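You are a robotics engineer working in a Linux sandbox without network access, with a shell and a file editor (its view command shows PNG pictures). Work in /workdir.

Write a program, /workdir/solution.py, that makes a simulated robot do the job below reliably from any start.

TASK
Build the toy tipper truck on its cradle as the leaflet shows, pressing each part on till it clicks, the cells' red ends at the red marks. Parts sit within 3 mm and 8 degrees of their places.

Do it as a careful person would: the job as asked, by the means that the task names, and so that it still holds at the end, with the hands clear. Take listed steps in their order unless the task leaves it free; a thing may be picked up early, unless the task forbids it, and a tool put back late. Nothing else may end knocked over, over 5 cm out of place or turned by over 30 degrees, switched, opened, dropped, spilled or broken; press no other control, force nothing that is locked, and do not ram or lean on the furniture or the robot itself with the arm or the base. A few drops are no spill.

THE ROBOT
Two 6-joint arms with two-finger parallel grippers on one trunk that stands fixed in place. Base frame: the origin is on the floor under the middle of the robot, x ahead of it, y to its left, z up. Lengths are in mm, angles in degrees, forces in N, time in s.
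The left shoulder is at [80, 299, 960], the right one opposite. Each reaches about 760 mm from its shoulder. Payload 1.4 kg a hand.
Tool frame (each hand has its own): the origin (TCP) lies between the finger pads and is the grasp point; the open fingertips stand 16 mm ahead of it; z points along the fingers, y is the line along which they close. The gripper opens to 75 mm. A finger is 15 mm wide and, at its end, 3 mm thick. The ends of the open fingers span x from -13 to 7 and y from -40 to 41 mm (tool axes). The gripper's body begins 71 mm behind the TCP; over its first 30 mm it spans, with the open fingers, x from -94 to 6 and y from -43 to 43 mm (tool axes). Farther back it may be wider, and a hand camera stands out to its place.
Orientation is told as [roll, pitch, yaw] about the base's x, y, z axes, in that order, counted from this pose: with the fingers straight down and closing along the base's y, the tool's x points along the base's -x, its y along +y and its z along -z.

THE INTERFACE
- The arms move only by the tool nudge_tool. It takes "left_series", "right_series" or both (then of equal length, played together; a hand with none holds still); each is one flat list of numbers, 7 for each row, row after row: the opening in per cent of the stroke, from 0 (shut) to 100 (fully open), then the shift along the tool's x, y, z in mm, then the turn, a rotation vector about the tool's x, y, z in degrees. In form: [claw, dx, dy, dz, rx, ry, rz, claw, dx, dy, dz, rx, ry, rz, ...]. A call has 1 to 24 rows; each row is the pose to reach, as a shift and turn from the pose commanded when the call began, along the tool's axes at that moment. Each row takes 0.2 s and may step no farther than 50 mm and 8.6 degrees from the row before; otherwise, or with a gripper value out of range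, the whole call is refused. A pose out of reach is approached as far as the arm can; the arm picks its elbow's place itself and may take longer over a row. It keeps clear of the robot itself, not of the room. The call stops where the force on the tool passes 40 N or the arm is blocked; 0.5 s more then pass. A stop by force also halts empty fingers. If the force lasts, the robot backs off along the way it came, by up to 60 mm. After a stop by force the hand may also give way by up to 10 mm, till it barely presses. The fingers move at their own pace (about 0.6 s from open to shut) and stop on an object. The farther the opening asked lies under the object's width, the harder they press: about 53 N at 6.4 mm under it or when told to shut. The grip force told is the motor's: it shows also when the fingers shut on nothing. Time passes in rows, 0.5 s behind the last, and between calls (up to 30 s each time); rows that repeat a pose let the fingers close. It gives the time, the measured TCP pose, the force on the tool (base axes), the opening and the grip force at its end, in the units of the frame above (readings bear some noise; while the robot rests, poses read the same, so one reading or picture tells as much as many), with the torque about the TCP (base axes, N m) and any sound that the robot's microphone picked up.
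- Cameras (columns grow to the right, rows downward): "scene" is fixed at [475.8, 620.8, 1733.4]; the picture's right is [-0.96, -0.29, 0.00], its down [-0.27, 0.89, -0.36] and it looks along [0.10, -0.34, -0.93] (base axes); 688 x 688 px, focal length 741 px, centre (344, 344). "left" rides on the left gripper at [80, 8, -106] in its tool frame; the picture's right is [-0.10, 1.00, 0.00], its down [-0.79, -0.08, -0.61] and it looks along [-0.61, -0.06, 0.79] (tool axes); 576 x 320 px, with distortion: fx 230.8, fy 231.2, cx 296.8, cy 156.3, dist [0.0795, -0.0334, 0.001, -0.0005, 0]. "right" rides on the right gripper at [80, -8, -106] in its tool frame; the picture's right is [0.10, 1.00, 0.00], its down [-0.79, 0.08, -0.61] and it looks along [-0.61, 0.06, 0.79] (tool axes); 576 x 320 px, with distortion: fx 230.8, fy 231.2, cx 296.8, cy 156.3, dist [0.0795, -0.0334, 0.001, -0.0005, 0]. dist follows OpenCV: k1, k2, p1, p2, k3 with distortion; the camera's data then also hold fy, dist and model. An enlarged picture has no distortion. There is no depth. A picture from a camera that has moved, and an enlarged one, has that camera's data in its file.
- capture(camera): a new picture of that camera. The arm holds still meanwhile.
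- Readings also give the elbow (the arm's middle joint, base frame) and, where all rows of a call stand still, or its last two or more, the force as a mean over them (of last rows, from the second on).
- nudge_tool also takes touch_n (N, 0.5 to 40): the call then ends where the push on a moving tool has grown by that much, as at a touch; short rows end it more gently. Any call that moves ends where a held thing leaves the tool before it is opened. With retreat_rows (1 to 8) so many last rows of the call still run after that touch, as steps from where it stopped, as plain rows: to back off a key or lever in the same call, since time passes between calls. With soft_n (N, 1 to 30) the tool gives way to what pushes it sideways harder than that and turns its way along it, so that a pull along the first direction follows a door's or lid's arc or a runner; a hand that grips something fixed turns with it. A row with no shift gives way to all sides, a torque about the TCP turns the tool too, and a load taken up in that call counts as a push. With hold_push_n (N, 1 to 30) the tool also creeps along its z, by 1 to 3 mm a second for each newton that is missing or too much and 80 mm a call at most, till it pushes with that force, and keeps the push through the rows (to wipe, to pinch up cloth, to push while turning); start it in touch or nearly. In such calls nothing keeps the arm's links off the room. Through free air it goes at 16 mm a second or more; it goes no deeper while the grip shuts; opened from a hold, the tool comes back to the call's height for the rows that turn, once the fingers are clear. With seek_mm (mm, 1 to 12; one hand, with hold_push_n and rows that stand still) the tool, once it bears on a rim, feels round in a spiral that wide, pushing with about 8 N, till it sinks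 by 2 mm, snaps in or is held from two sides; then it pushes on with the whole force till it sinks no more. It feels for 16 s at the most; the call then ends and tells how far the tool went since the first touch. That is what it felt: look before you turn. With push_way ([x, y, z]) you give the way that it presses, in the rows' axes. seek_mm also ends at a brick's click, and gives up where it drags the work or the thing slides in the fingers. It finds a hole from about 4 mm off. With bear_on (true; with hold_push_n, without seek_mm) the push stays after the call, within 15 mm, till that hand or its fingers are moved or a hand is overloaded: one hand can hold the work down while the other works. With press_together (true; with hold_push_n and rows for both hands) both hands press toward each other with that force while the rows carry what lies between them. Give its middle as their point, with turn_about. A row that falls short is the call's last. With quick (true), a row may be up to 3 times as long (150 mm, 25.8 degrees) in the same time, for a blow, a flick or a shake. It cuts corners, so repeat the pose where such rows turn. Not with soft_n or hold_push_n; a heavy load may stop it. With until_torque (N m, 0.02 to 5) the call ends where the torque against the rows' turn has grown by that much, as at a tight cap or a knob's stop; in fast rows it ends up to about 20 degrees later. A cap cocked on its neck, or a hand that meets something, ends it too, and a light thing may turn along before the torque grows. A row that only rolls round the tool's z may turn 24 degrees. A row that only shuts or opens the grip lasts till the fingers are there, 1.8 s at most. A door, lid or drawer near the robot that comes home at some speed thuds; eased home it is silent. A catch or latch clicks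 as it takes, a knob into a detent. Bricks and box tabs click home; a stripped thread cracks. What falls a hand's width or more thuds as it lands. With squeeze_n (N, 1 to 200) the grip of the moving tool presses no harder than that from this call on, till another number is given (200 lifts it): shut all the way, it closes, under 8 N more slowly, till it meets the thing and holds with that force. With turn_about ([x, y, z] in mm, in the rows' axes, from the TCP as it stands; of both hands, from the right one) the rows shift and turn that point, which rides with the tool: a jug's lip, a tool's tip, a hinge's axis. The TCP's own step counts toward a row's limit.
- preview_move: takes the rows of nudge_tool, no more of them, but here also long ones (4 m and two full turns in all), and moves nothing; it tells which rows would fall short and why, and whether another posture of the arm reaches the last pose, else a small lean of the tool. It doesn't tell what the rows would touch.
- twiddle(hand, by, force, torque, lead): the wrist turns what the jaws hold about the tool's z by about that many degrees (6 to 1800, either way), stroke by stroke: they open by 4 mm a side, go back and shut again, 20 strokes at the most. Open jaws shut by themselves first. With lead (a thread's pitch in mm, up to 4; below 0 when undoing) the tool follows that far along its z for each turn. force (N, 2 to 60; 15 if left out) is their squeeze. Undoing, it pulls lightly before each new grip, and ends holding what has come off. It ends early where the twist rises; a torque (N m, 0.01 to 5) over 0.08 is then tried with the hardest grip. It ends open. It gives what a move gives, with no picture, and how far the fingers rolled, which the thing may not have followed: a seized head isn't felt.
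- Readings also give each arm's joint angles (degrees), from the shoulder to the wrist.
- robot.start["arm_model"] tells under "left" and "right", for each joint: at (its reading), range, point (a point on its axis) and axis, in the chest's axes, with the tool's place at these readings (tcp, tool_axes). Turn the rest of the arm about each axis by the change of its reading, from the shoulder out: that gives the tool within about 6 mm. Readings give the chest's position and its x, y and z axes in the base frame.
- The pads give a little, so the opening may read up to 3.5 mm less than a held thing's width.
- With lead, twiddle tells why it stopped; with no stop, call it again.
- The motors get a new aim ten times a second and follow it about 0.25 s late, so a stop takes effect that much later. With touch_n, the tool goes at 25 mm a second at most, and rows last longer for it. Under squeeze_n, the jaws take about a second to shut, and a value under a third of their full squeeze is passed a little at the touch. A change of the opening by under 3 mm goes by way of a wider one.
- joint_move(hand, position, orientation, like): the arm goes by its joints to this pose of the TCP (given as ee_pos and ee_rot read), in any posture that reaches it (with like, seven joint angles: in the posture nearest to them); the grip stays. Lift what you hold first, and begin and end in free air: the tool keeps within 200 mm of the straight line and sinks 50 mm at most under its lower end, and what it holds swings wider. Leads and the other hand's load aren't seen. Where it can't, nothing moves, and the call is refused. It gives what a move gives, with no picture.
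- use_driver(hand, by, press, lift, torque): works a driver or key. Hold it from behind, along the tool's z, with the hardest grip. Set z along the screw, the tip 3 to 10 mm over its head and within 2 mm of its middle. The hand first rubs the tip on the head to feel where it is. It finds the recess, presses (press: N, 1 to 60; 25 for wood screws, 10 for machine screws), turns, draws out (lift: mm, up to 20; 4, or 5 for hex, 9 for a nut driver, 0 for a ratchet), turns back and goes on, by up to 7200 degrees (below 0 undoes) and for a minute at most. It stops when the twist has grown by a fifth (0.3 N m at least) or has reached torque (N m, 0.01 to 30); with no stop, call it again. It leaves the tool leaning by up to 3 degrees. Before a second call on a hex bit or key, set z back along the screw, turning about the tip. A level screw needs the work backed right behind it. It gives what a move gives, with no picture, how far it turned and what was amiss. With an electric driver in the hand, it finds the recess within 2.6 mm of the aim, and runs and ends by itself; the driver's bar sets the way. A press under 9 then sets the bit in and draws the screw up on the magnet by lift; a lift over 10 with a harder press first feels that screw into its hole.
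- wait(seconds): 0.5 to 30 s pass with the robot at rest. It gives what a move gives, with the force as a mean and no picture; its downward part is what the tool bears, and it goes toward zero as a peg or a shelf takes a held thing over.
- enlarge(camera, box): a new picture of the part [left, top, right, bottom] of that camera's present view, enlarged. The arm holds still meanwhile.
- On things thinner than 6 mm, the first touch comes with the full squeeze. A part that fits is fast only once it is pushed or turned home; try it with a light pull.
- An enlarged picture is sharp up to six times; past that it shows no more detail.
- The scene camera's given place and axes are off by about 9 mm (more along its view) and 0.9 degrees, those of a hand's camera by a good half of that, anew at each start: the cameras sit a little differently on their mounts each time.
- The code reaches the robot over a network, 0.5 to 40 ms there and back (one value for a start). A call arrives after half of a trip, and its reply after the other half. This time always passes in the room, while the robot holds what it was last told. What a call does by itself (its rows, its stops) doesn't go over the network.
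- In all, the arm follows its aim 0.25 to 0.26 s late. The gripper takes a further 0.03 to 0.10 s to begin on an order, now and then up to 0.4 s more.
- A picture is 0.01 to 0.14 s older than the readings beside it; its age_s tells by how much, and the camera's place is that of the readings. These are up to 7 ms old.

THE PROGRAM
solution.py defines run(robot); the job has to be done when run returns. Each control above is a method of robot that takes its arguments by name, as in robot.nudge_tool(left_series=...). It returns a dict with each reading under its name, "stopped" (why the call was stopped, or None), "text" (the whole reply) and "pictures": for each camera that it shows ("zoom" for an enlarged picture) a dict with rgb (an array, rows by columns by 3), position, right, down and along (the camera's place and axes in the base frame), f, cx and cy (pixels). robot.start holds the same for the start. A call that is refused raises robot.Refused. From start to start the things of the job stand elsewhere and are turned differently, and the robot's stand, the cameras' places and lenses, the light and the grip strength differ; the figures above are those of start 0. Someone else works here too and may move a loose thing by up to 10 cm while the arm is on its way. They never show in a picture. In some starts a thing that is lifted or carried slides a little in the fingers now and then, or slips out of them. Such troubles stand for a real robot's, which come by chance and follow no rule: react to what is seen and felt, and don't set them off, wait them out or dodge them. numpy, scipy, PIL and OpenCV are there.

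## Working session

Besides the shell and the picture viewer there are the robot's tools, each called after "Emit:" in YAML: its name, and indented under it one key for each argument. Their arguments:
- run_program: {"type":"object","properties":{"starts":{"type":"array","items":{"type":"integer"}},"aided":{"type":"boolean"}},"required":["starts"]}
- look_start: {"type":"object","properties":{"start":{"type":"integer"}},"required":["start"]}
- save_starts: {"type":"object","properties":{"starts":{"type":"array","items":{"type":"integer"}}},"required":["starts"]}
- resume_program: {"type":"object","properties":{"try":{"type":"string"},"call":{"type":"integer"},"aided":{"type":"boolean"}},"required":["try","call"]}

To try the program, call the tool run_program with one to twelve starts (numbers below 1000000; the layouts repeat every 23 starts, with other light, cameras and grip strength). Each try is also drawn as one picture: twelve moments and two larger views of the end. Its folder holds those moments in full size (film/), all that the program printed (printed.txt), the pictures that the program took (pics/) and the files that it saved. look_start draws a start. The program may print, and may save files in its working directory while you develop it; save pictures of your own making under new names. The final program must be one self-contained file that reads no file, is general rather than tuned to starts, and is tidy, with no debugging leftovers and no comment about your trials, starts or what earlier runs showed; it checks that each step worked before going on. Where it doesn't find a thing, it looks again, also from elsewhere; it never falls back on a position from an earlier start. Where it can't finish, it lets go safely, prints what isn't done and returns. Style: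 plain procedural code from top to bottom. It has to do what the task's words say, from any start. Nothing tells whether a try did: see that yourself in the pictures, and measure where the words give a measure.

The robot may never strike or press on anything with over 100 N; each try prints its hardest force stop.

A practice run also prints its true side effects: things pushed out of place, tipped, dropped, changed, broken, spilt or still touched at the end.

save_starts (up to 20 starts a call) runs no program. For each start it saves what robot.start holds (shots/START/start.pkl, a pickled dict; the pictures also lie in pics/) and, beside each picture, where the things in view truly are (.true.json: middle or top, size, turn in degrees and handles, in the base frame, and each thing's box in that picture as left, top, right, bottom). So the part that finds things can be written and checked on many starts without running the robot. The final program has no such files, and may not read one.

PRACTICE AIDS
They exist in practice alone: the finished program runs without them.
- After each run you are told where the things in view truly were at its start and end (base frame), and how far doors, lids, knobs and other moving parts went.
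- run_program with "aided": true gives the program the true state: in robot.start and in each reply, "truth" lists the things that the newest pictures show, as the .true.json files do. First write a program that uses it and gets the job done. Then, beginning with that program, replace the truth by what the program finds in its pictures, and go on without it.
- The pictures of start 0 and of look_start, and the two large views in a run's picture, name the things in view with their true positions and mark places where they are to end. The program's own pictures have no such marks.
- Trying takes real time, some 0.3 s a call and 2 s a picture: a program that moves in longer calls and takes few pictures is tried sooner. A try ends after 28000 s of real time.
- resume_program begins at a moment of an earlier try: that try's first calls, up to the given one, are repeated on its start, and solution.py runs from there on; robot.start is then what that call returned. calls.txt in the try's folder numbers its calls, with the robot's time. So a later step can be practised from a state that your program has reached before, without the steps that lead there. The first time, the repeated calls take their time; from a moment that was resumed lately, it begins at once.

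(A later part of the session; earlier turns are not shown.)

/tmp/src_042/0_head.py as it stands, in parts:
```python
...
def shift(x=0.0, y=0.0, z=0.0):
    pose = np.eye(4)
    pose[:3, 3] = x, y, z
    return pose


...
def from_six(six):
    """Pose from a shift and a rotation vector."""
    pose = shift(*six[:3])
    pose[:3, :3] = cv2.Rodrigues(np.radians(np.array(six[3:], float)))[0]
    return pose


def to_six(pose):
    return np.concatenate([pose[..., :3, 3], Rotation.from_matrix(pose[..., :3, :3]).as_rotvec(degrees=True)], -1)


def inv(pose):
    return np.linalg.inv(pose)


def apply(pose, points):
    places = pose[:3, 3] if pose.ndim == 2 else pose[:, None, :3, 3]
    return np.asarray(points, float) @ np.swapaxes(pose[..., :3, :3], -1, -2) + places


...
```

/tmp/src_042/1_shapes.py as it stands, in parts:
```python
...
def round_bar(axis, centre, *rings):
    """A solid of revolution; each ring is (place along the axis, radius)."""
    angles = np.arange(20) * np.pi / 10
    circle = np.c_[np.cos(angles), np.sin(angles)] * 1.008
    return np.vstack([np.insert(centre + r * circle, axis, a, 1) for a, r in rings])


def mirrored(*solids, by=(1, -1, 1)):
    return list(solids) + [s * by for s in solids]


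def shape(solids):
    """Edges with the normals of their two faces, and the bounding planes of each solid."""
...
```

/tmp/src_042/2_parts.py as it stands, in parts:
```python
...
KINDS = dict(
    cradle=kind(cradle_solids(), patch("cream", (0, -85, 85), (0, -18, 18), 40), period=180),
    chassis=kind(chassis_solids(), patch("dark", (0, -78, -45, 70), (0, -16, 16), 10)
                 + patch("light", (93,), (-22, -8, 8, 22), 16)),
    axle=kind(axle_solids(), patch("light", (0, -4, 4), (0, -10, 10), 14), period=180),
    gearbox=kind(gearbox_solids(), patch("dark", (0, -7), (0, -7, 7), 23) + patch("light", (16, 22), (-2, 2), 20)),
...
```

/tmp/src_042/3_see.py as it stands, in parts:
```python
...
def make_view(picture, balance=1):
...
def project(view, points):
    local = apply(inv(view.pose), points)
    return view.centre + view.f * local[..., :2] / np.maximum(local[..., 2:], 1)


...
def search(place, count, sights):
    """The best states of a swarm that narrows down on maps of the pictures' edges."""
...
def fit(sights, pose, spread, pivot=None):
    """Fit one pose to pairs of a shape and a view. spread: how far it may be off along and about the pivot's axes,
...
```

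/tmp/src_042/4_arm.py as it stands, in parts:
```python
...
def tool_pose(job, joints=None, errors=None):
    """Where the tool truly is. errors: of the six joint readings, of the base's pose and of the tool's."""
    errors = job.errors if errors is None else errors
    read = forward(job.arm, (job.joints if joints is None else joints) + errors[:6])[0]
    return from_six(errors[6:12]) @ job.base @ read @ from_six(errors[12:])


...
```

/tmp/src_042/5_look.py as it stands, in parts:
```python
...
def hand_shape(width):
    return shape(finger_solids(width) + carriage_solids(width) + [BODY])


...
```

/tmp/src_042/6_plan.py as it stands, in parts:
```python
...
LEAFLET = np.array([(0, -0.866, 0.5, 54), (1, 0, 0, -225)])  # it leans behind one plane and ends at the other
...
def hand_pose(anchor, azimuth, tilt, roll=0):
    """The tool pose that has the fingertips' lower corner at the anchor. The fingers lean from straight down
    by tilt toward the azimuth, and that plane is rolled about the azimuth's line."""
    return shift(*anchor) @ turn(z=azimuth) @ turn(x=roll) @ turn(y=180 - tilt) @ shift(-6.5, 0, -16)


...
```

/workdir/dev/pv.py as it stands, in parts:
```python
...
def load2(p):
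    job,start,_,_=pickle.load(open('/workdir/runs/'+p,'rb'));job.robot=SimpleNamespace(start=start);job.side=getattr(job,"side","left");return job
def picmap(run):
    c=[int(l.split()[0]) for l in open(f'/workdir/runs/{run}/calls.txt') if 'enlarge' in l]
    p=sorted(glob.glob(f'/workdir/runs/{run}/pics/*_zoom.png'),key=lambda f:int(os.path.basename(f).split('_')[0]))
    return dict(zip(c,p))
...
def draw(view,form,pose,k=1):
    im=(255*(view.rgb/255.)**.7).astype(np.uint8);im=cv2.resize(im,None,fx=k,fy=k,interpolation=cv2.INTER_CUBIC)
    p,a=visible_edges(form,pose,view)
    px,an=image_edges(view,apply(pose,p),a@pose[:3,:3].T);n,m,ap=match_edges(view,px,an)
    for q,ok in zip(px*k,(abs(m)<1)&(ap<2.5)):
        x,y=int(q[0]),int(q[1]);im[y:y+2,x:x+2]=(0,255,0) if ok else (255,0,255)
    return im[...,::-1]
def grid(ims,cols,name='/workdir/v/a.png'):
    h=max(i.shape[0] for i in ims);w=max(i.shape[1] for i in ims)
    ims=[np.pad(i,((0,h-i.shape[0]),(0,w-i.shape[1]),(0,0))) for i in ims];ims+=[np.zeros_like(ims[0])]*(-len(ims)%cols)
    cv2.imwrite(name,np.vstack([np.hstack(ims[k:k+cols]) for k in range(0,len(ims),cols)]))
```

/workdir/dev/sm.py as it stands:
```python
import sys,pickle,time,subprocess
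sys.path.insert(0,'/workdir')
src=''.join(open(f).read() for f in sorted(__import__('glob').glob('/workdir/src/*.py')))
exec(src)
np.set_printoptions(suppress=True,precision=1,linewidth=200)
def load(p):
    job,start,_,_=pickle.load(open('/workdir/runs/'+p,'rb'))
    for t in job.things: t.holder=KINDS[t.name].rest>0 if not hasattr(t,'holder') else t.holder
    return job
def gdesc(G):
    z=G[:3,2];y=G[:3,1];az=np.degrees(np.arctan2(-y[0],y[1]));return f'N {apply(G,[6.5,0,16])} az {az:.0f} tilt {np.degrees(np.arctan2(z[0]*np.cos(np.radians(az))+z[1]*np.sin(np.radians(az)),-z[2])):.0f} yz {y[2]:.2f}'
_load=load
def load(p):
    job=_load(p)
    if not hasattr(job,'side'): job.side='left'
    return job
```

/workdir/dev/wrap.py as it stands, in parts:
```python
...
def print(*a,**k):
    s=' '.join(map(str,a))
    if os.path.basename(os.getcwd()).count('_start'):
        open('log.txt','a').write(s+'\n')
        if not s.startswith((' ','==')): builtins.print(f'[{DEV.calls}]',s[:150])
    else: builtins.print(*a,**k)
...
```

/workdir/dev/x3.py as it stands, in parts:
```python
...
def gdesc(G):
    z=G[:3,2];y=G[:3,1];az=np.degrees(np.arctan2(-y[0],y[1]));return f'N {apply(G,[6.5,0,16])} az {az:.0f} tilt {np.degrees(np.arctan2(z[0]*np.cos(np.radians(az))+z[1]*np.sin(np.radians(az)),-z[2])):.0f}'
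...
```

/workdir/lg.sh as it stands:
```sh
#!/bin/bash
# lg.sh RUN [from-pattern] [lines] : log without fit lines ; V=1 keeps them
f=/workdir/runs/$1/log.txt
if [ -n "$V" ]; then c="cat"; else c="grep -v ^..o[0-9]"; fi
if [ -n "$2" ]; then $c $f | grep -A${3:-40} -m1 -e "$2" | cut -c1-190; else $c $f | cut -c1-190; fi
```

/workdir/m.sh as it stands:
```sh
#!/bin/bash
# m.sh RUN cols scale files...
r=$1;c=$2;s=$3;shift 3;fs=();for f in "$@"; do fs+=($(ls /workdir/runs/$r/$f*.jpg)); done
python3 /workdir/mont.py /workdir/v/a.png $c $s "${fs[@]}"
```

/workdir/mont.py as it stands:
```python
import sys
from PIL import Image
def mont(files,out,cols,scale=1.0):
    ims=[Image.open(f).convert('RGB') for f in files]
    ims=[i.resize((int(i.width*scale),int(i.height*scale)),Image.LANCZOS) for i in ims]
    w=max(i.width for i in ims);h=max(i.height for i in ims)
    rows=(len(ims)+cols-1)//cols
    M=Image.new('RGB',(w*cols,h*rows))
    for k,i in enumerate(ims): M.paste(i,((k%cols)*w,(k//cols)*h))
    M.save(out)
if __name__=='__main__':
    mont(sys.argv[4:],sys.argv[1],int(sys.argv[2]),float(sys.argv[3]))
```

View /workdir/v/a.png

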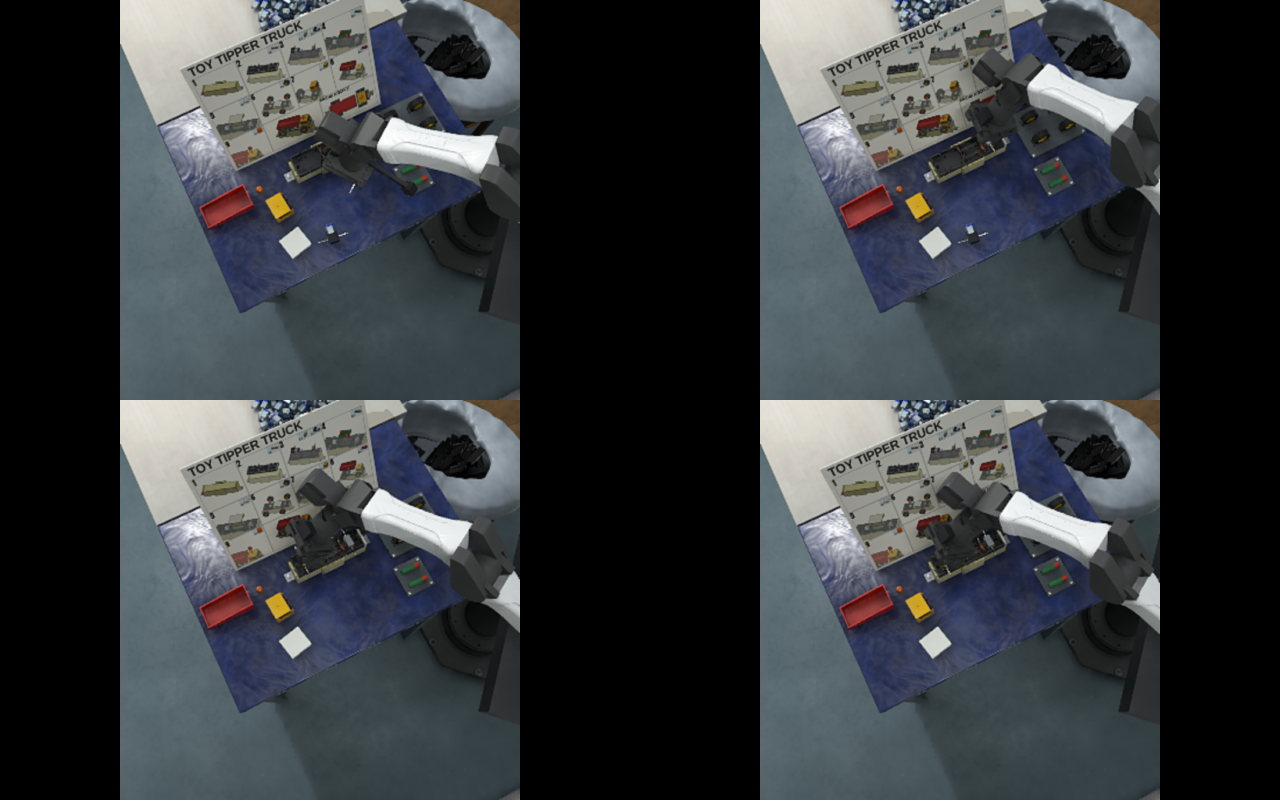

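```bash
cd /workdir; python3 - <<'E'
import json,glob
for k in (22,0,5):
    f=glob.glob(f'shots/{k}/**/*scene*.true.json',recursive=True)[0]
    d=json.load(open(f))
    d=d if isinstance(d,list) else d.get('things',d)
    for t in d:
        if 'wheel' in t['name'] or 'cell' in t['name']: continue
        print(k,{a:b for a,b in t.items() if a!='box'})
    print()
E
python3 - <<'E'
exec(open('/workdir/dev/pv.py').read())
job=load2('043_start22/ck_chassis1.pkl')
print(job.errors, job.arm.points, job.arm.axes, job.arm.at, job.arm.tool)
def links(job,joints):
    arm=job.arm;joints=joints+job.errors[:6]
    angles = np.radians(joints - arm.at)[..., None, None]
    L = np.eye(4) + np.sin(angles) * arm.twists + (1 - np.cos(angles)) * (arm.twists @ arm.twists)
    for k in range(1, 6): L[k] = L[k-1] @ L[k]
    B=from_six(job.errors[6:12])@job.base
    return [(apply(B@L[k],arm.points[k]),(B@L[k])[:3,:3]@arm.axes[k]) for k in range(6)]
for q in ([23.8,60.4,48,62.7,118.7,67.7],[16,69.3,34.2,52.1,131.1,53.4],[23.7,61.3,46.2,64.4,117.3,68.1]):
    print(gdesc(tool_pose(job,np.array(q))))
    for p,a in links(job,np.array(q)): print(p,a.round(2).tolist(),round(LEAFLET[0]@np.r_[p,1]))
E
```

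```text
22 {'name': 'truck chassis', 'centre': [523.0, 221.0, 765.0], 'size': [186.0, 58.0, 34.0], 'yaw': -143.0, 'tilt': 0, 'foot_top_z': [748.0, 782.0]}
22 {'name': 'drive gearbox', 'centre': [531.0, 360.0, 759.0], 'size': [49.0, 58.0, 23.0], 'yaw': -53.0, 'tilt': 0, 'foot_top_z': [748.0, 771.0]}
22 {'name': 'front axle', 'centre': [462.0, 288.0, 755.0], 'size': [16.0, 58.0, 14.0], 'yaw': -66.0, 'tilt': 0, 'foot_top_z': [748.0, 762.0]}
22 {'name': 'battery cover', 'centre': [607.0, 410.0, 758.0], 'size': [58.0, 54.0, 20.0], 'yaw': -123.0, 'tilt': 0, 'foot_top_z': [748.0, 767.0]}
22 {'name': 'truck cab', 'centre': [669.0, 340.0, 776.0], 'size': [48.0, 52.0, 56.0], 'yaw': -131.0, 'tilt': 0, 'foot_top_z': [748.0, 804.0]}
22 {'name': 'roof beacon', 'centre': [737.0, 310.0, 756.0], 'size': [16.0, 16.0, 17.0], 'yaw': -161.0, 'tilt': 0, 'foot_top_z': [748.0, 765.0]}
22 {'name': 'tipper bed', 'centre': [795.0, 380.0, 769.0], 'size': [122.0, 58.0, 42.0], 'yaw': -135.0, 'tilt': 0, 'foot_top_z': [748.0, 790.0]}

0 {'name': 'truck chassis', 'centre': [546.0, 263.0, 765.0], 'size': [186.0, 58.0, 34.0], 'yaw': -135.0, 'tilt': 0, 'foot_top_z': [748.0, 782.0]}
0 {'name': 'drive gearbox', 'centre': [512.0, 330.0, 759.0], 'size': [49.0, 58.0, 23.0], 'yaw': -40.0, 'tilt': 0, 'foot_top_z': [748.0, 771.0]}
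0 {'name': 'front axle', 'centre': [423.0, 254.0, 755.0], 'size': [16.0, 58.0, 14.0], 'yaw': -51.0, 'tilt': 0, 'foot_top_z': [748.0, 762.0]}
0 {'name': 'battery cover', 'centre': [600.0, 417.0, 758.0], 'size': [58.0, 54.0, 20.0], 'yaw': -133.0, 'tilt': 0, 'foot_top_z': [748.0, 767.0]}
0 {'name': 'truck cab', 'centre': [681.0, 368.0, 776.0], 'size': [48.0, 52.0, 56.0], 'yaw': -128.0, 'tilt': 0, 'foot_top_z': [748.0, 804.0]}
0 {'name': 'roof beacon', 'centre': [770.0, 439.0, 756.0], 'size': [16.0, 16.0, 17.0], 'yaw': -136.0, 'tilt': 0, 'foot_top_z': [748.0, 765.0]}
0 {'name': 'tipper bed', 'centre': [786.0, 354.0, 769.0], 'size': [122.0, 58.0, 42.0], 'yaw': -135.0, 'tilt': 0, 'foot_top_z': [748.0, 790.0]}

5 {'name': 'truck chassis', 'centre': [529.0, 231.0, 765.0], 'size': [186.0, 58.0, 34.0], 'yaw': -129.0, 'tilt': 0, 'foot_top_z': [748.0, 782.0]}
5 {'name': 'drive gearbox', 'centre': [513.0, 370.0, 759.0], 'size': [49.0, 58.0, 23.0], 'yaw': -44.0, 'tilt': 0, 'foot_top_z': [748.0, 771.0]}
5 {'name': 'front axle', 'centre': [428.0, 276.0, 755.0], 'size': [16.0, 58.0, 14.0], 'yaw': -33.0, 'tilt': 0, 'foot_top_z': [748.0, 762.0]}
5 {'name': 'battery cover', 'centre': [630.0, 397.0, 758.0], 'size': [58.0, 54.0, 20.0], 'yaw': -138.0, 'tilt': 0, 'foot_top_z': [748.0, 767.0]}
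5 {'name': 'truck cab', 'centre': [675.0, 333.0, 776.0], 'size': [48.0, 52.0, 56.0], 'yaw': -147.0, 'tilt': 0, 'foot_top_z': [748.0, 804.0]}
5 {'name': 'roof beacon', 'centre': [748.0, 430.0, 756.0], 'size': [16.0, 16.0, 17.0], 'yaw': -171.0, 'tilt': 0, 'foot_top_z': [748.0, 765.0]}
5 {'name': 'tipper bed', 'centre': [760.0, 298.0, 769.0], 'size': [122.0, 58.0, 42.0], 'yaw': -134.0, 'tilt': 0, 'foot_top_z': [748.0, 790.0]}

[ -0.4   0.8  -0.5  -2.4  -1.5  -2.8  26.7 -14.7  -4.2   0.    0.1   0.7  -0.9  -0.4  -1.4  -0.    0.3   0.1] [[  60.   299.9  919.1]
 [  80.   298.7  960. ]
 [  67.8  299.4 1223.7]
 [ 318.2  284.1 1250.4]
 [ 357.2  281.7 1176.2]
 [ 317.5  284.2 1141.1]] [[ 0.   0.  -1. ]
 [ 0.1  1.   0. ]
 [ 0.1  1.   0. ]
 [ 0.1  1.   0. ]
 [ 1.  -0.1 -0. ]
 [ 0.  -0.   1. ]] [  3.5  -2.6 100.3  82.6  90.    3.5] [[  -1.     0.    -0.   272.8]
 [   0.     1.     0.   284.3]
 [   0.     0.    -1.  1010.4]
 [   0.     0.     0.     1. ]]
N [67.7 -0.1 66.8] az 180 tilt 29 yz 0.02
[ 305.3 -476.6  175.2] [-0.0, 0.0, -1.0] 554
[ 297.9 -458.   216.1] [-0.93, -0.37, 0.0] 559
[ 211.7 -243.3  343.3] [-0.93, -0.37, 0.0] 436
[117.8 -10.2 321.5] [-0.93, -0.37, 0.0] 224
[ 98.1  38.7 256.4] [-0.37, 0.91, 0.19] 149
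[ 95.3   2.2 218. ] [0.49, 0.01, 0.87] 161
N [-65.7   0.7  78.9] az -180 tilt 46 yz 0.02
[ 305.3 -476.6  175.2] [-0.0, 0.0, -1.0] 554
[ 295.4 -459.2  216.1] [-0.87, -0.5, 0.0] 560
[ 172.5 -243.6  306.1] [-0.87, -0.5, 0.0] 418
[ 47.4 -24.5 305.8] [-0.87, -0.5, 0.0] 228
[ 13.5  34.8 257.2] [-0.44, 0.78, 0.45] 152
[  5.5   3.3 215.2] [0.72, 0.02, 0.69] 159
N [71.4  0.4 65.8] az 180 tilt 27 yz 0.02
[ 305.3 -476.6  175.2] [-0.0, 0.0, -1.0] 554
[ 297.9 -458.   216.1] [-0.93, -0.37, 0.0] 559
[ 210.6 -241.7  339.7] [-0.93, -0.37, 0.0] 433
[116.2  -8.4 321.8] [-0.93, -0.37, 0.0] 222
[ 96.6  39.6 255.9] [-0.37, 0.91, 0.18] 148
[ 94.8   2.9 217.7] [0.46, 0.02, 0.89] 160
```

```bash
cd /workdir; V=1 ./lg.sh 043_start22 "CK axle1" 82 | cut -c1-150;  V=1 ./lg.sh 043_start22 "how_far_out.393" 32 | cut -c1-150
```

```text
== CK axle1 call 203 clock 280.8 real 637
 choose_grip[207] gearbox at [ -82.  -180.    11.6] h 82 up [0. 0. 1.]: N [-6.   0.  12.5] az -0 tilt 20 lie (0, 0) 
  o128 locate share 0.54 n 286 d [ 2.  -1.5  0.5 -0.7 -0.6 -1.2] 0.3s
  o129 locate share 0.24 n 360 d [ -1.3 -21.9  -3.4   1.1  -0.2  -0.6] 0.2s
  o130 locate share 0.52 n 305 d [ 1.1  0.6  0.2 -0.   0.  -0.2] 0.3s
  o131 locate share 0.26 n 370 d [ -2.8 -23.1  -0.2   0.2   0.6  -1.3] 0.2s
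 grasp[216] True width 25.3 in hand [-3.7  0.  -3.4  0.  -0.3  0. ] q [-10.2  53.   74.9  46.8  73.6 -60.5] 22s
  o132 locate share 0.55 n 339 d [ 0.1  0.4 -0.1  0.2  0.1 -0.3] 0.2s
  o133 locate share 0.60 n 344 d [ 0.2  1.1 -0.6  0.3  1.6  1.7] 0.3s
  o134 locate share 0.42 n 341 d [-0.1 -0.2 -0.2  0.  -0.1  0.1] 0.2s
  o135 locate share 0.49 n 338 d [-0.6 -0.8 -0.8 -0.1 -0.4  0.4] 0.3s
 go_in[225] off [ 1.2 -0.6 -0.1] 
 press[226] F [ 0.  0. -2.] off [ 1.  -0.5 -0.4 -0.3 -0.1 -0.1] 
 set_down[229] (0, 0) tool N [  32.7 -166.4   50.4] az -120 tilt 20 42s
 choose_grip[229] gearbox at [  21.3 -182.3   11.6] h -120 up [0. 0. 1.]: N [-1.   0.  12.5] az 180 tilt 48 lie None 
  o136 locate share 0.38 n 384 d [-2.1 -5.3  2.  -0.4 -1.   1.5] 0.3s
  o137 locate share 0.48 n 366 d [ 1.7 -0.4  0.9  1.9 -0.5 -1.9] 0.3s
 grasp[241] True width 24.6 in hand [-0.4  0.  -1.7 -0.  -1.8 -0. ] q [-11.6  42.  103.2  33.6  43.1 -80.6] 28s
  o138 locate share 0.39 n 423 d [-0.4  0.1  0.1 -0.2 -0.4 -0. ] 0.2s
  o139 locate share 0.47 n 382 d [ 3.6  6.5 -1.1 -2.9  1.1  0.4] 0.3s
  o140 locate_hand share 0.46 n 615 d [-1.9 -0.9  0.9  0.1  0.1  0.2] 0.2s
  o141 locate_truck share 0.43 n 573 d [-0.1  0.1 -0.  -0.   0.   0.1] 0.1s
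  o142 locate share 0.42 n 320 d [ 0.1 -0.1  0.1 -0.   0.9  0. ] 0.1s
  o143 locate share 0.44 n 297 d [-5.4  0.6 -1.2  0.3 -3.  -1.2] 0.3s
  o144 locate_hand share 0.52 n 1001 d [-0.1  0.  -0.  -0.   0.   0. ] 0.2s
  o145 locate_truck share 0.49 n 933 d [-0.  0. -0. -0.  0.  0.] 0.1s
  o146 locate share 0.37 n 313 d [-0.  -0.   0.1 -0.1  0.3  0. ] 0.2s
  o147 locate share 0.38 n 312 d [-0.2 -0.2  0.  -0.2  0.4  0.5] 0.3s
  o148 locate_hand share 0.52 n 985 d [-0.7 -1.2 -1.8 -0.2 -0.1  0.1] 0.2s
  o149 locate_truck share 0.50 n 932 d [-0.  0. -0. -0.  0.  0.] 0.1s
  o150 locate share 0.34 n 304 d [ 0.  -0.1 -0.1 -0.1  0.1  0.1] 0.2s
  o151 locate share 0.37 n 285 d [-2.5  0.7 -0.3  0.2 -6.7 -1. ] 0.3s
  o152 locate_hand share 0.50 n 962 d [ 0.1  0.2  0.1  0.   0.  -0. ] 0.2s
  o153 locate_truck share 0.48 n 901 d [-0.  0. -0.  0. -0. -0.] 0.1s
 offer[263] 20 calls aside [0. 0. 0.] miss [ -0.5  -1.1 -11.2   0.3  -1.3  -0.1] q [ 16.   69.3  34.2  52.1 131.1  53.4] 84s
 go_in[264] off [ 1.3  2.1 24.6] 
 press[265] F [ 0.   0.  -3.3] off [ 1.5  2.2  1.8 -0.5  1.8 -0.2] 
 press[266] F [ 0.   0.  -6.6] off [ 2.1  1.9  0.8 -0.8  1.5 -0.1] 
 press_home[266] clicked False 
  o154 locate share 0.39 n 248 d [ 0.1 -0.   0.1  0.1  0.3  0.1] 0.2s
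  o155 locate share 0.40 n 249 d [ 0.5 -0.2  0.2 -0.   0.4  0.5] 0.2s
  o156 how_far_out share 0.48 n 755 d [ 1.2 -0.3 -1.8 -0.1 -0.6 -0.1] 0.2s
 how_far_out[267] 26.4 
  o157 locate share 0.38 n 310 d [-0.  -0.1 -0.  -0.  -0.1  0.1] 0.1s
  o158 locate share 0.40 n 304 d [ 0.1 -0.3 -0.  -0.1 -0.1  0.7] 0.2s
  o159 locate_hand share 0.52 n 961 d [-0.2  0.4  0.2  0.1  0.   0. ] 0.2s
  o160 locate_truck share 0.50 n 900 d [-0.  0. -0.  0. -0. -0.] 0.1s
  o161 locate share 0.36 n 310 d [ 0.1  0.1  0.  -0.2 -0.   0. ] 0.2s
  o162 locate share 0.37 n 291 d [-3.1  0.9 -0.4  0.1 -6.8 -1.1] 0.3s
  o163 locate_hand share 0.52 n 972 d [ 0.3 -0.3 -0.5 -0.1 -0.1  0. ] 0.2s
  o164 locate_truck share 0.50 n 918 d [ 0.   0.  -0.  -0.   0.   0.1] 0.2s
  o165 locate share 0.38 n 300 d [ 0.1 -0.2  0.   0.1  0.2  0. ] 0.2s
  o166 locate share 0.41 n 289 d [-5.9  0.8 -1.2  0.5 -4.1 -1.7] 0.3s
  o167 locate_hand share 0.52 n 977 d [ 0.2 -0.1  0.  -0.1 -0.  -0. ] 0.2s
  o168 locate_truck share 0.50 n 914 d [ 0. -0.  0.  0. -0. -0.] 0.1s
 offer[283] 15 calls aside [ 1.2 -0.1  0. ] miss [  0.2  -1.  -11.2  -0.2  -1.9  -0.4] q [ 16.   68.1  36.9  50.3 131.   53.4] 55s
 go_in[284] off [ 0.3  1.8 24.8] 
 press[285] F [ 0.   0.  -3.3] off [ 0.4  2.   2.  -0.3  1.8  0.1] 
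 press[286] F [ 0.   0.  -6.6] off [ 0.8  1.7  0.9 -0.4  1.8  0. ] 
 press_home[286] clicked False 
  o169 locate share 0.37 n 241 d [ 0.2  0.   0.1 -0.   0.2  0.1] 0.2s
  o170 locate share 0.38 n 239 d [ 1.2 -0.1  0.3 -0.1  0.3  0.2] 0.2s
  o171 how_far_out share 0.49 n 779 d [ 0.8 -0.4 -1.4 -0.  -0.5 -0.1] 0.2s
 how_far_out[287] 26.5 
  o172 locate share 0.37 n 297 d [ 0.1 -0.  -0.   0.  -0.   0.2] 0.2s
  o173 locate share 0.41 n 281 d [-7.6  0.3 -1.5  0.3 -3.8 -0.5] 0.3s
  o174 locate_hand share 0.52 n 967 d [-0.5  0.2  0.9  0.1  0.1  0. ] 0.2s
  o175 locate_truck share 0.50 n 901 d [-0.  0. -0.  0. -0. -0.] 0.1s
  o176 locate share 0.37 n 291 d [-0.  -0.  -0.  -0.1 -0.2 -0.1] 0.2s
  o177 locate share 0.39 n 270 d [-6.6  0.9 -1.6 -0.  -3.9 -0.2] 0.3s
  o178 locate_hand share 0.52 n 944 d [-0.5 -0.  -0.3  0.1 -0.   0. ] 0.2s
  o179 locate_truck share 0.50 n 882 d [-0.  0. -0. -0.  0.  0.] 0.2s
  o180 locate share 0.36 n 292 d [ 0.1  0.   0.  -0.1  0.3  0. ] 0.2s
  o181 locate share 0.37 n 286 d [-5.8  0.9 -1.2  0.4 -4.3 -1.8] 0.3s
  o182 locate_hand share 0.52 n 955 d [ 0.2 -0.4 -0.9 -0.1 -0.1  0. ] 0.2s
  o183 locate_truck share 0.50 n 893 d [-0.  0. -0. -0.  0.  0.] 0.1s
  o184 locate share 0.37 n 291 d [ 0.  -0.1 -0.   0.  -0.1  0.1] 0.2s
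  o185 locate share 0.39 n 283 d [-6.3  1.1 -1.5  0.4 -4.  -1.5] 0.3s
  o186 locate_hand share 0.53 n 947 d [-0.   0.1  0.   0.  -0.  -0. ] 0.2s
  o187 locate_truck share 0.50 n 890 d [-0. -0. -0.  0. -0. -0.] 0.2s
  o188 locate share 0.36 n 291 d [-0.  0.  0. -0.  0.  0.] 0.2s
  o189 locate share 0.38 n 279 d [-6.   1.  -1.4 -0.  -2.9  0.1] 0.3s
  o190 locate_hand share 0.51 n 943 d [-0.1 -0.3  0.1 -0.  -0.   0. ] 0.2s
 how_far_out[393] 35.0 
  o243 locate_hand share 0.45 n 623 d [-2.7 -0.   2.6  0.4  0.4  0.2] 0.2s
  o244 locate_truck share 0.44 n 581 d [-0.1  0.  -0.   0.  -0.  -0. ] 0.1s
  o245 locate share 0.36 n 309 d [ 0.1  0.  -0.1 -0.  -0.1  0.1] 0.2s
  o246 locate share 0.40 n 290 d [-6.9  1.2 -2.  -0.  -3.7  0. ] 0.3s
  o247 locate_hand share 0.53 n 1025 d [-0.  -0.2 -0.1 -0.1  0.1  0. ] 0.2s
  o248 locate_truck share 0.51 n 957 d [ 0. -0.  0.  0. -0. -0.] 0.2s
  o249 locate share 0.38 n 303 d [-0.1 -0.  -0.  -0.1 -0.2  0. ] 0.2s
  o250 locate share 0.43 n 300 d [-1.6  0.2 -0.2 -0.1 -7.2 -0.2] 0.3s
  o251 locate_hand share 0.53 n 1041 d [ 1.1  0.8  0.3  0.   0.  -0.1] 0.2s
  o252 locate_truck share 0.51 n 963 d [ 0.1  0.   0.  -0.   0.   0.1] 0.1s
  o253 locate share 0.40 n 346 d [-0.  0. -0.  0. -0.  0.] 0.2s
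  o254 locate share 0.40 n 353 d [-0.1  0.1 -0.1  0.1 -0.  -0.1] 0.3s
  o255 locate_hand share 0.56 n 1106 d [ 0.2 -0.3 -1.  -0.1  0.   0. ] 0.2s
  o256 locate_truck share 0.54 n 1026 d [ 0.  0. -0. -0.  0.  0.] 0.2s
 offer[409] 15 calls aside [ 2.5 -0.2  0. ] miss [-0.4 -0.5 -2.6 -0.1  0.2  0.2] q [ 15.6  68.1  37.7  49.7 127.9  52.3] 49s
 go_in[410] off [ 0.8 -1.2  8. ] 
  [411] heard: snap
 press[411] F [ 0.   0.  -3.3] off [ 3.4 -1.7 -3.9 -0.7 -0.1  0.1] 
 press_home[411] clicked True 
== CK gearbox1 call 414 clock 630.1 real 1327
 choose_grip[418] cell at [ 173.5 -162.3   12.5] h -0 up [0. 0. 1.]: N [ 5.  -0.  -3.5] az 180 tilt 36 lie None 
  o257 locate share 0.73 n 129 d [ 0.   4.1  2.7  0.  -0.1  0.1] 0.2s
  o258 locate share 0.73 n 146 d [ 1.   0.1  2.   0.  -0.1  0. ] 0.2s
 grasp[428] True width 12.7 in hand [ 0.9  0.  -1.4 -0.   0.2  0. ] q [ 34.9  27.2 125.4  21.3 126.9  79.3] 18s
  o259 locate share 0.75 n 156 d [-0.3 -0.1  0.6 -0.  -0.4 -0.3] 0.1s
  o260 locate share 0.76 n 153 d [-0.5 -0.   0.5 -0.  -0.4 -0.4] 0.2s
  o261 locate_hand share 0.46 n 1593 d [ 0.8  0.6  0.7  0.1  0.1 -0.1] 0.3s
  o262 locate_truck share 0.47 n 1493 d [ 0. -0.  0. -0.  0.  0.] 0.2s
  o263 locate share 0.67 n 123 d [-0.  -0.   0.  -0.   0.1 -0. ] 0.1s
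  o264 locate share 0.68 n 123 d [-0.1 -0.   0.   0.   0.1 -0.1] 0.2s
  o265 locate_hand share 0.48 n 1563 d [ 0.   0.1  0.  -0.   0.  -0. ] 0.2s
  o266 locate_truck share 0.48 n 1457 d [ 0. -0.  0. -0.  0.  0.] 0.2s
```

```bash
cd /workdir; ./m.sh 043_start22 3 0.9 o128 o129 o130 o131 o136 o137 o138 o139 o142 o143 o172 o173
```

```text
(no output)
```

View /workdir/v/a.png

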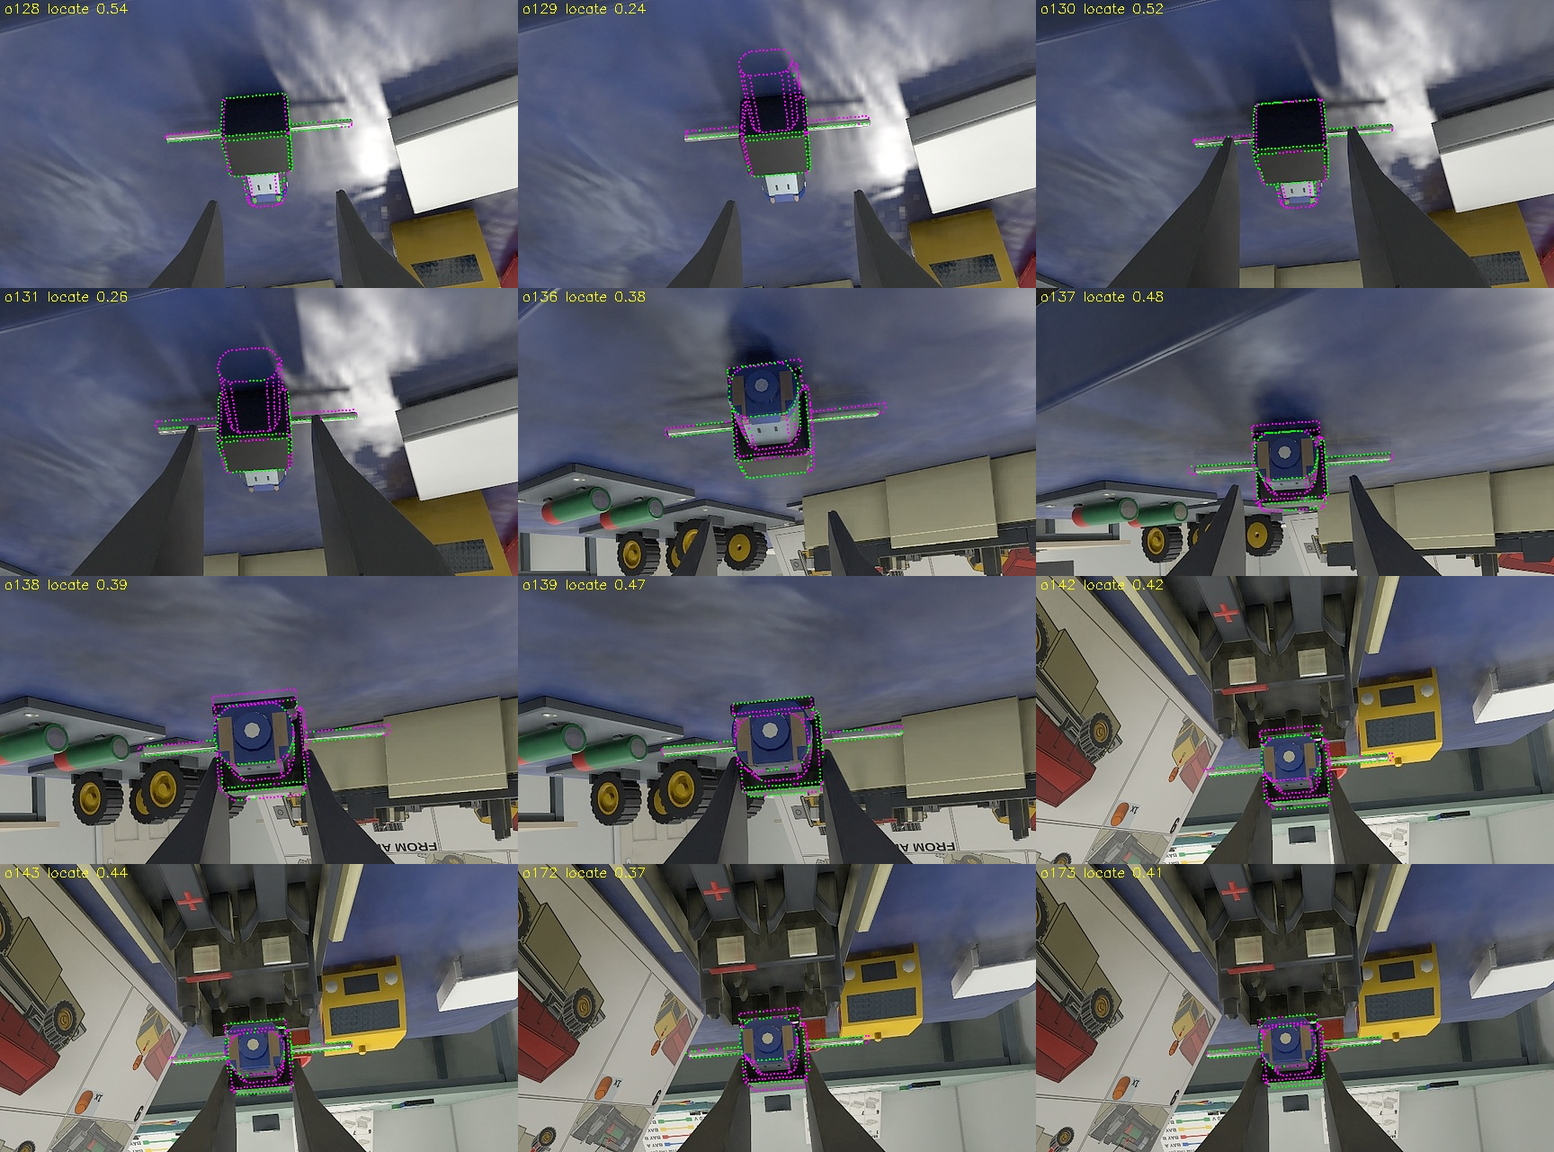

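```bash
cd /workdir; ls runs | tail -32 | tr '\n' ' '; cat > /tmp/h1.py <<'E'
exec(open('/workdir/dev/pv.py').read())
import re,sys
def held_views(run,name):
    """views (tool frame) of the held part between grasp and first press"""
    log=open(f'/workdir/runs/{run}/log.txt').read().split('\n');pm=picmap(run);job=load2(f'{run}/ck_ready.pkl');out=[];g=None
    side=job.side;st=job.robot.start
    for i,l in enumerate(log):
        m=re.match(r' choose_grip\[\d+\] (\w+) .*: N \[(.*?)\] az (\S+) tilt (\S+) lie (.*)',l)
        if m: g=(m[1],np.array(m[2].split(),float),float(m[3]),float(m[4]),m[5].strip())
        m=re.match(r' grasp\[(\d+)\] True width (\S+) in hand \[(.*?)\]',l)
        if m and g[0]==name:
            G=hand_pose(g[1],g[2],g[3]);ih=from_six(np.array(m[3].split(),float))@inv(G)
            end=next((int(re.search(r'\[(\d+)\]',x)[1]) for x in log[i+1:] if x.startswith((' go_in',' choose_grip'))),0)
            tries=[]
            for x in log[i+1:]:
                if x.startswith((' choose_grip','== CK')): break
                if x.startswith(' press_home'): tries.append('True' in x)
            vs=[]
            for c in sorted(pm):
                if int(m[1])<c<=end:
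                    d=json.load(open(pm[c][:-3]+'json'));d['rgb']=np.array(Image.open(pm[c]).convert('RGB'))
                    if d['rgb'].shape[0]==d['rgb'].shape[1]: continue
                    v=make_view(d);v.pose=job.eye;v.blockers=[(hand_shape(float(m[2])),np.eye(4))];vs.append((c,v))
            out.append((g,ih,vs,tries))
    return out
def tips(n,L=38.6):
    return mirrored(*n*[round_bar(1,(0,7),(L-0.6,1.45),(L,1.45))])
pads=shift(z=8)
E
cat > /tmp/h2.py <<'E'
exec(open('/tmp/h1.py').read())
name=sys.argv[1];ims=[]
base=KINDS[name].form.solids
for run in sys.argv[2:]:
  for g,ih,vs,tries in held_views(run,name):
    print(run,g,tries)
    for c,v in vs[:1]+vs[2:4]:
        s=''
        for n in (0,6):
            form=shape(base+tips(n))
            k,r=(fit([(form,v)],ih,sp,pads) for sp in ((0.6,0.4,0.6,0.5,0.8,0.5),(4,0.8,4,1.5,9,1.5)))
            s+=f' | n{n} kept {k.share:.2f} slid {r.share:.2f} {r.count} {to_six(inv(ih)@r.pose)[[0,2,4]]}'
        print('  ',c,s)
        if len(ims)<12: ims.append(draw(v,form,r.pose))
grid(ims,3)
E
python3 /tmp/h2.py gearbox 043_start22 043_start17 043_start19 043_start37
```

```text
035_start2 035_start4 035_start6 035_start7 035_start71 035_start8 036_start10 036_start4 036_start7 036_start8 037_start10 037_start4 037_start6 037_start7 038_start31 038_start4 038_start48 038_start6 039_start11 039_start4 039_start6 039_start7 040_start11 040_start34 041_start12 041_start13 041_start14 041_start15 043_start17 043_start19 043_start22 043_start37 043_start22 ('gearbox', array([-6. ,  0. , 12.5]), -0.0, 20.0, '(0, 0)') []
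   218  | n0 kept 0.55 slid 0.60 342 [ 1.1 -0.6 -0.1] | n6 kept 0.52 slid 0.58 413 [ 1.  -0.5 -0.1]
043_start22 ('gearbox', array([-1. ,  0. , 12.5]), 180.0, 48.0, 'None') [False, False, False, False, False, True]
   243  | n0 kept 0.39 slid 0.46 384 [-2.2 -1.4 -6.2] | n6 kept 0.33 slid 0.44 464 [-5.6 -1.2 -3.2]
   249  | n0 kept 0.40 slid 0.44 325 [-0.1  0.3  1.1] | n6 kept 0.36 slid 0.39 354 [-5.3 -1.1 -2.5]
   256  | n0 kept 0.30 slid 0.40 290 [-1.   0.  -5.4] | n6 kept 0.27 slid 0.35 349 [-4.8 -0.8  1.7]
043_start17 ('gearbox', array([-6. ,  0. , 12.5]), -0.0, 20.0, '(0, 0)') []
   132  | n0 kept 0.49 slid 0.53 341 [ 1.4 -1.   0.1] | n6 kept 0.49 slid 0.50 417 [ 0.8 -0.6  0.1]
043_start17 ('gearbox', array([-1. ,  0. , 12.5]), 180.0, 48.0, 'None') [True]
   157  | n0 kept 0.44 slid 0.47 406 [-0.1  0.6 -0.8] | n6 kept 0.41 slid 0.44 492 [ 0.3  0.7 -0.9]
   164  | n0 kept 0.39 slid 0.40 350 [4.8 0.4 2.2] | n6 kept 0.36 slid 0.40 397 [2.3 1.4 3.7]
   168  | n0 kept 0.31 slid 0.32 320 [-0.6  0.7  0.2] | n6 kept 0.30 slid 0.30 387 [1.  0.8 0.6]
043_start19 ('gearbox', array([-6. ,  0. , 12.5]), -0.0, 20.0, '(0, 0)') []
   151  | n0 kept 0.51 slid 0.54 337 [ 1.  -0.8  0. ] | n6 kept 0.48 slid 0.51 411 [ 0.9 -0.8  0.1]
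043_start19 ('gearbox', array([-1. ,  0. , 12.5]), 180.0, 48.0, 'None') [True]
   179  | n0 kept 0.50 slid 0.50 422 [-0.1 -0.   0.3] | n6 kept 0.46 slid 0.45 498 [0.5 0.1 0.3]
   185  | n0 kept 0.45 slid 0.47 313 [-0.3 -0.1  0.6] | n6 kept 0.43 slid 0.45 374 [0.6 0.1 0.5]
   191  | n0 kept 0.39 slid 0.41 312 [4.6 1.  4.1] | n6 kept 0.37 slid 0.37 353 [0.5 0.  0.6]
043_start37 ('gearbox', array([-1. ,  0. , 12.5]), 180.0, 40.0, 'None') [True]
   144  | n0 kept 0.50 slid 0.51 407 [ 0.3  0.3 -0.3] | n6 kept 0.48 slid 0.49 480 [ 0.   0.2 -0.5]
   149  | n0 kept 0.37 slid 0.38 341 [0.4 0.4 0.1] | n6 kept 0.37 slid 0.39 398 [0.7 0.5 0.1]
   154  | n0 kept 0.37 slid 0.37 353 [5.1 2.2 2. ] | n6 kept 0.35 slid 0.37 413 [2.5 1.3 3. ]
```

View /workdir/v/a.png

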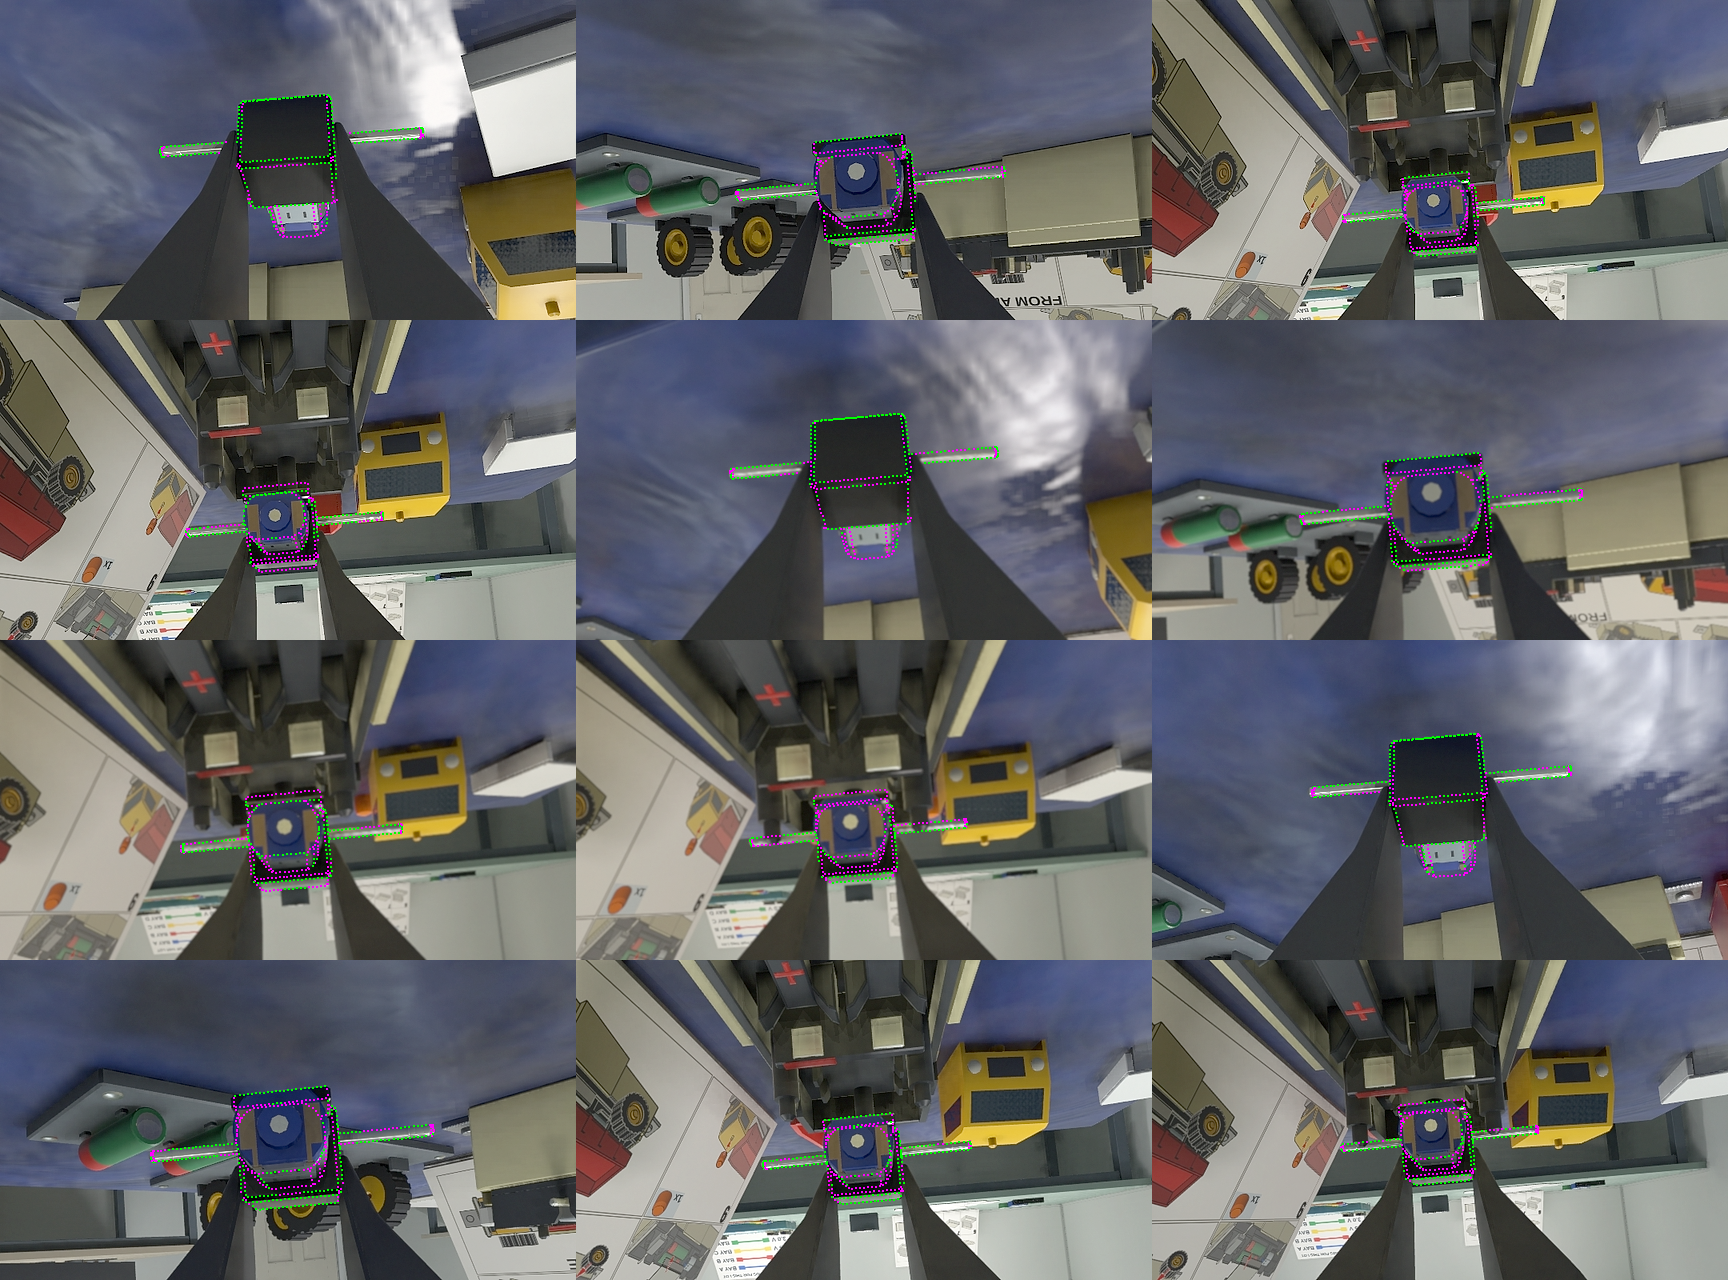

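```bash
cd /workdir; cat > /tmp/h3.py <<'E'
exec(open('/tmp/h1.py').read())
name='gearbox';ims=[]
base=KINDS[name].form.solids;form=shape(base+tips(6))
for run in ['043_start19','043_start37','043_start22']:
  for g,ih,vs,tries in held_views(run,name):
    c,v=vs[0]
    r=fit([(form,v)],ih,(4,0.8,4,1.5,9,1.5),pads)
    p=project(v,apply(r.pose,[(15,0,12)]))[0].astype(int)
    k=5;im=(255*(v.rgb/255.)**.7).astype(np.uint8)[...,::-1]
    im=cv2.resize(im,None,fx=k,fy=k,interpolation=cv2.INTER_CUBIC).copy()
    if g[2]>90:
      for y in range(-12,13,2):
        for z in range(2,25,2):
            q=project(v,apply(r.pose,[(35,y,z+.5-1)]))[0]*k;cv2.circle(im,tuple(q.astype(int)),2 if (y,z)!=(0,14) else 4,(0,0,255),-1)
    im=im[max(p[1]*k-350,0):p[1]*k+350,p[0]*k-350:p[0]*k+350];ims.append(im)
grid(ims,3)
E
python3 /tmp/h3.py
```

```text
(no output)
```

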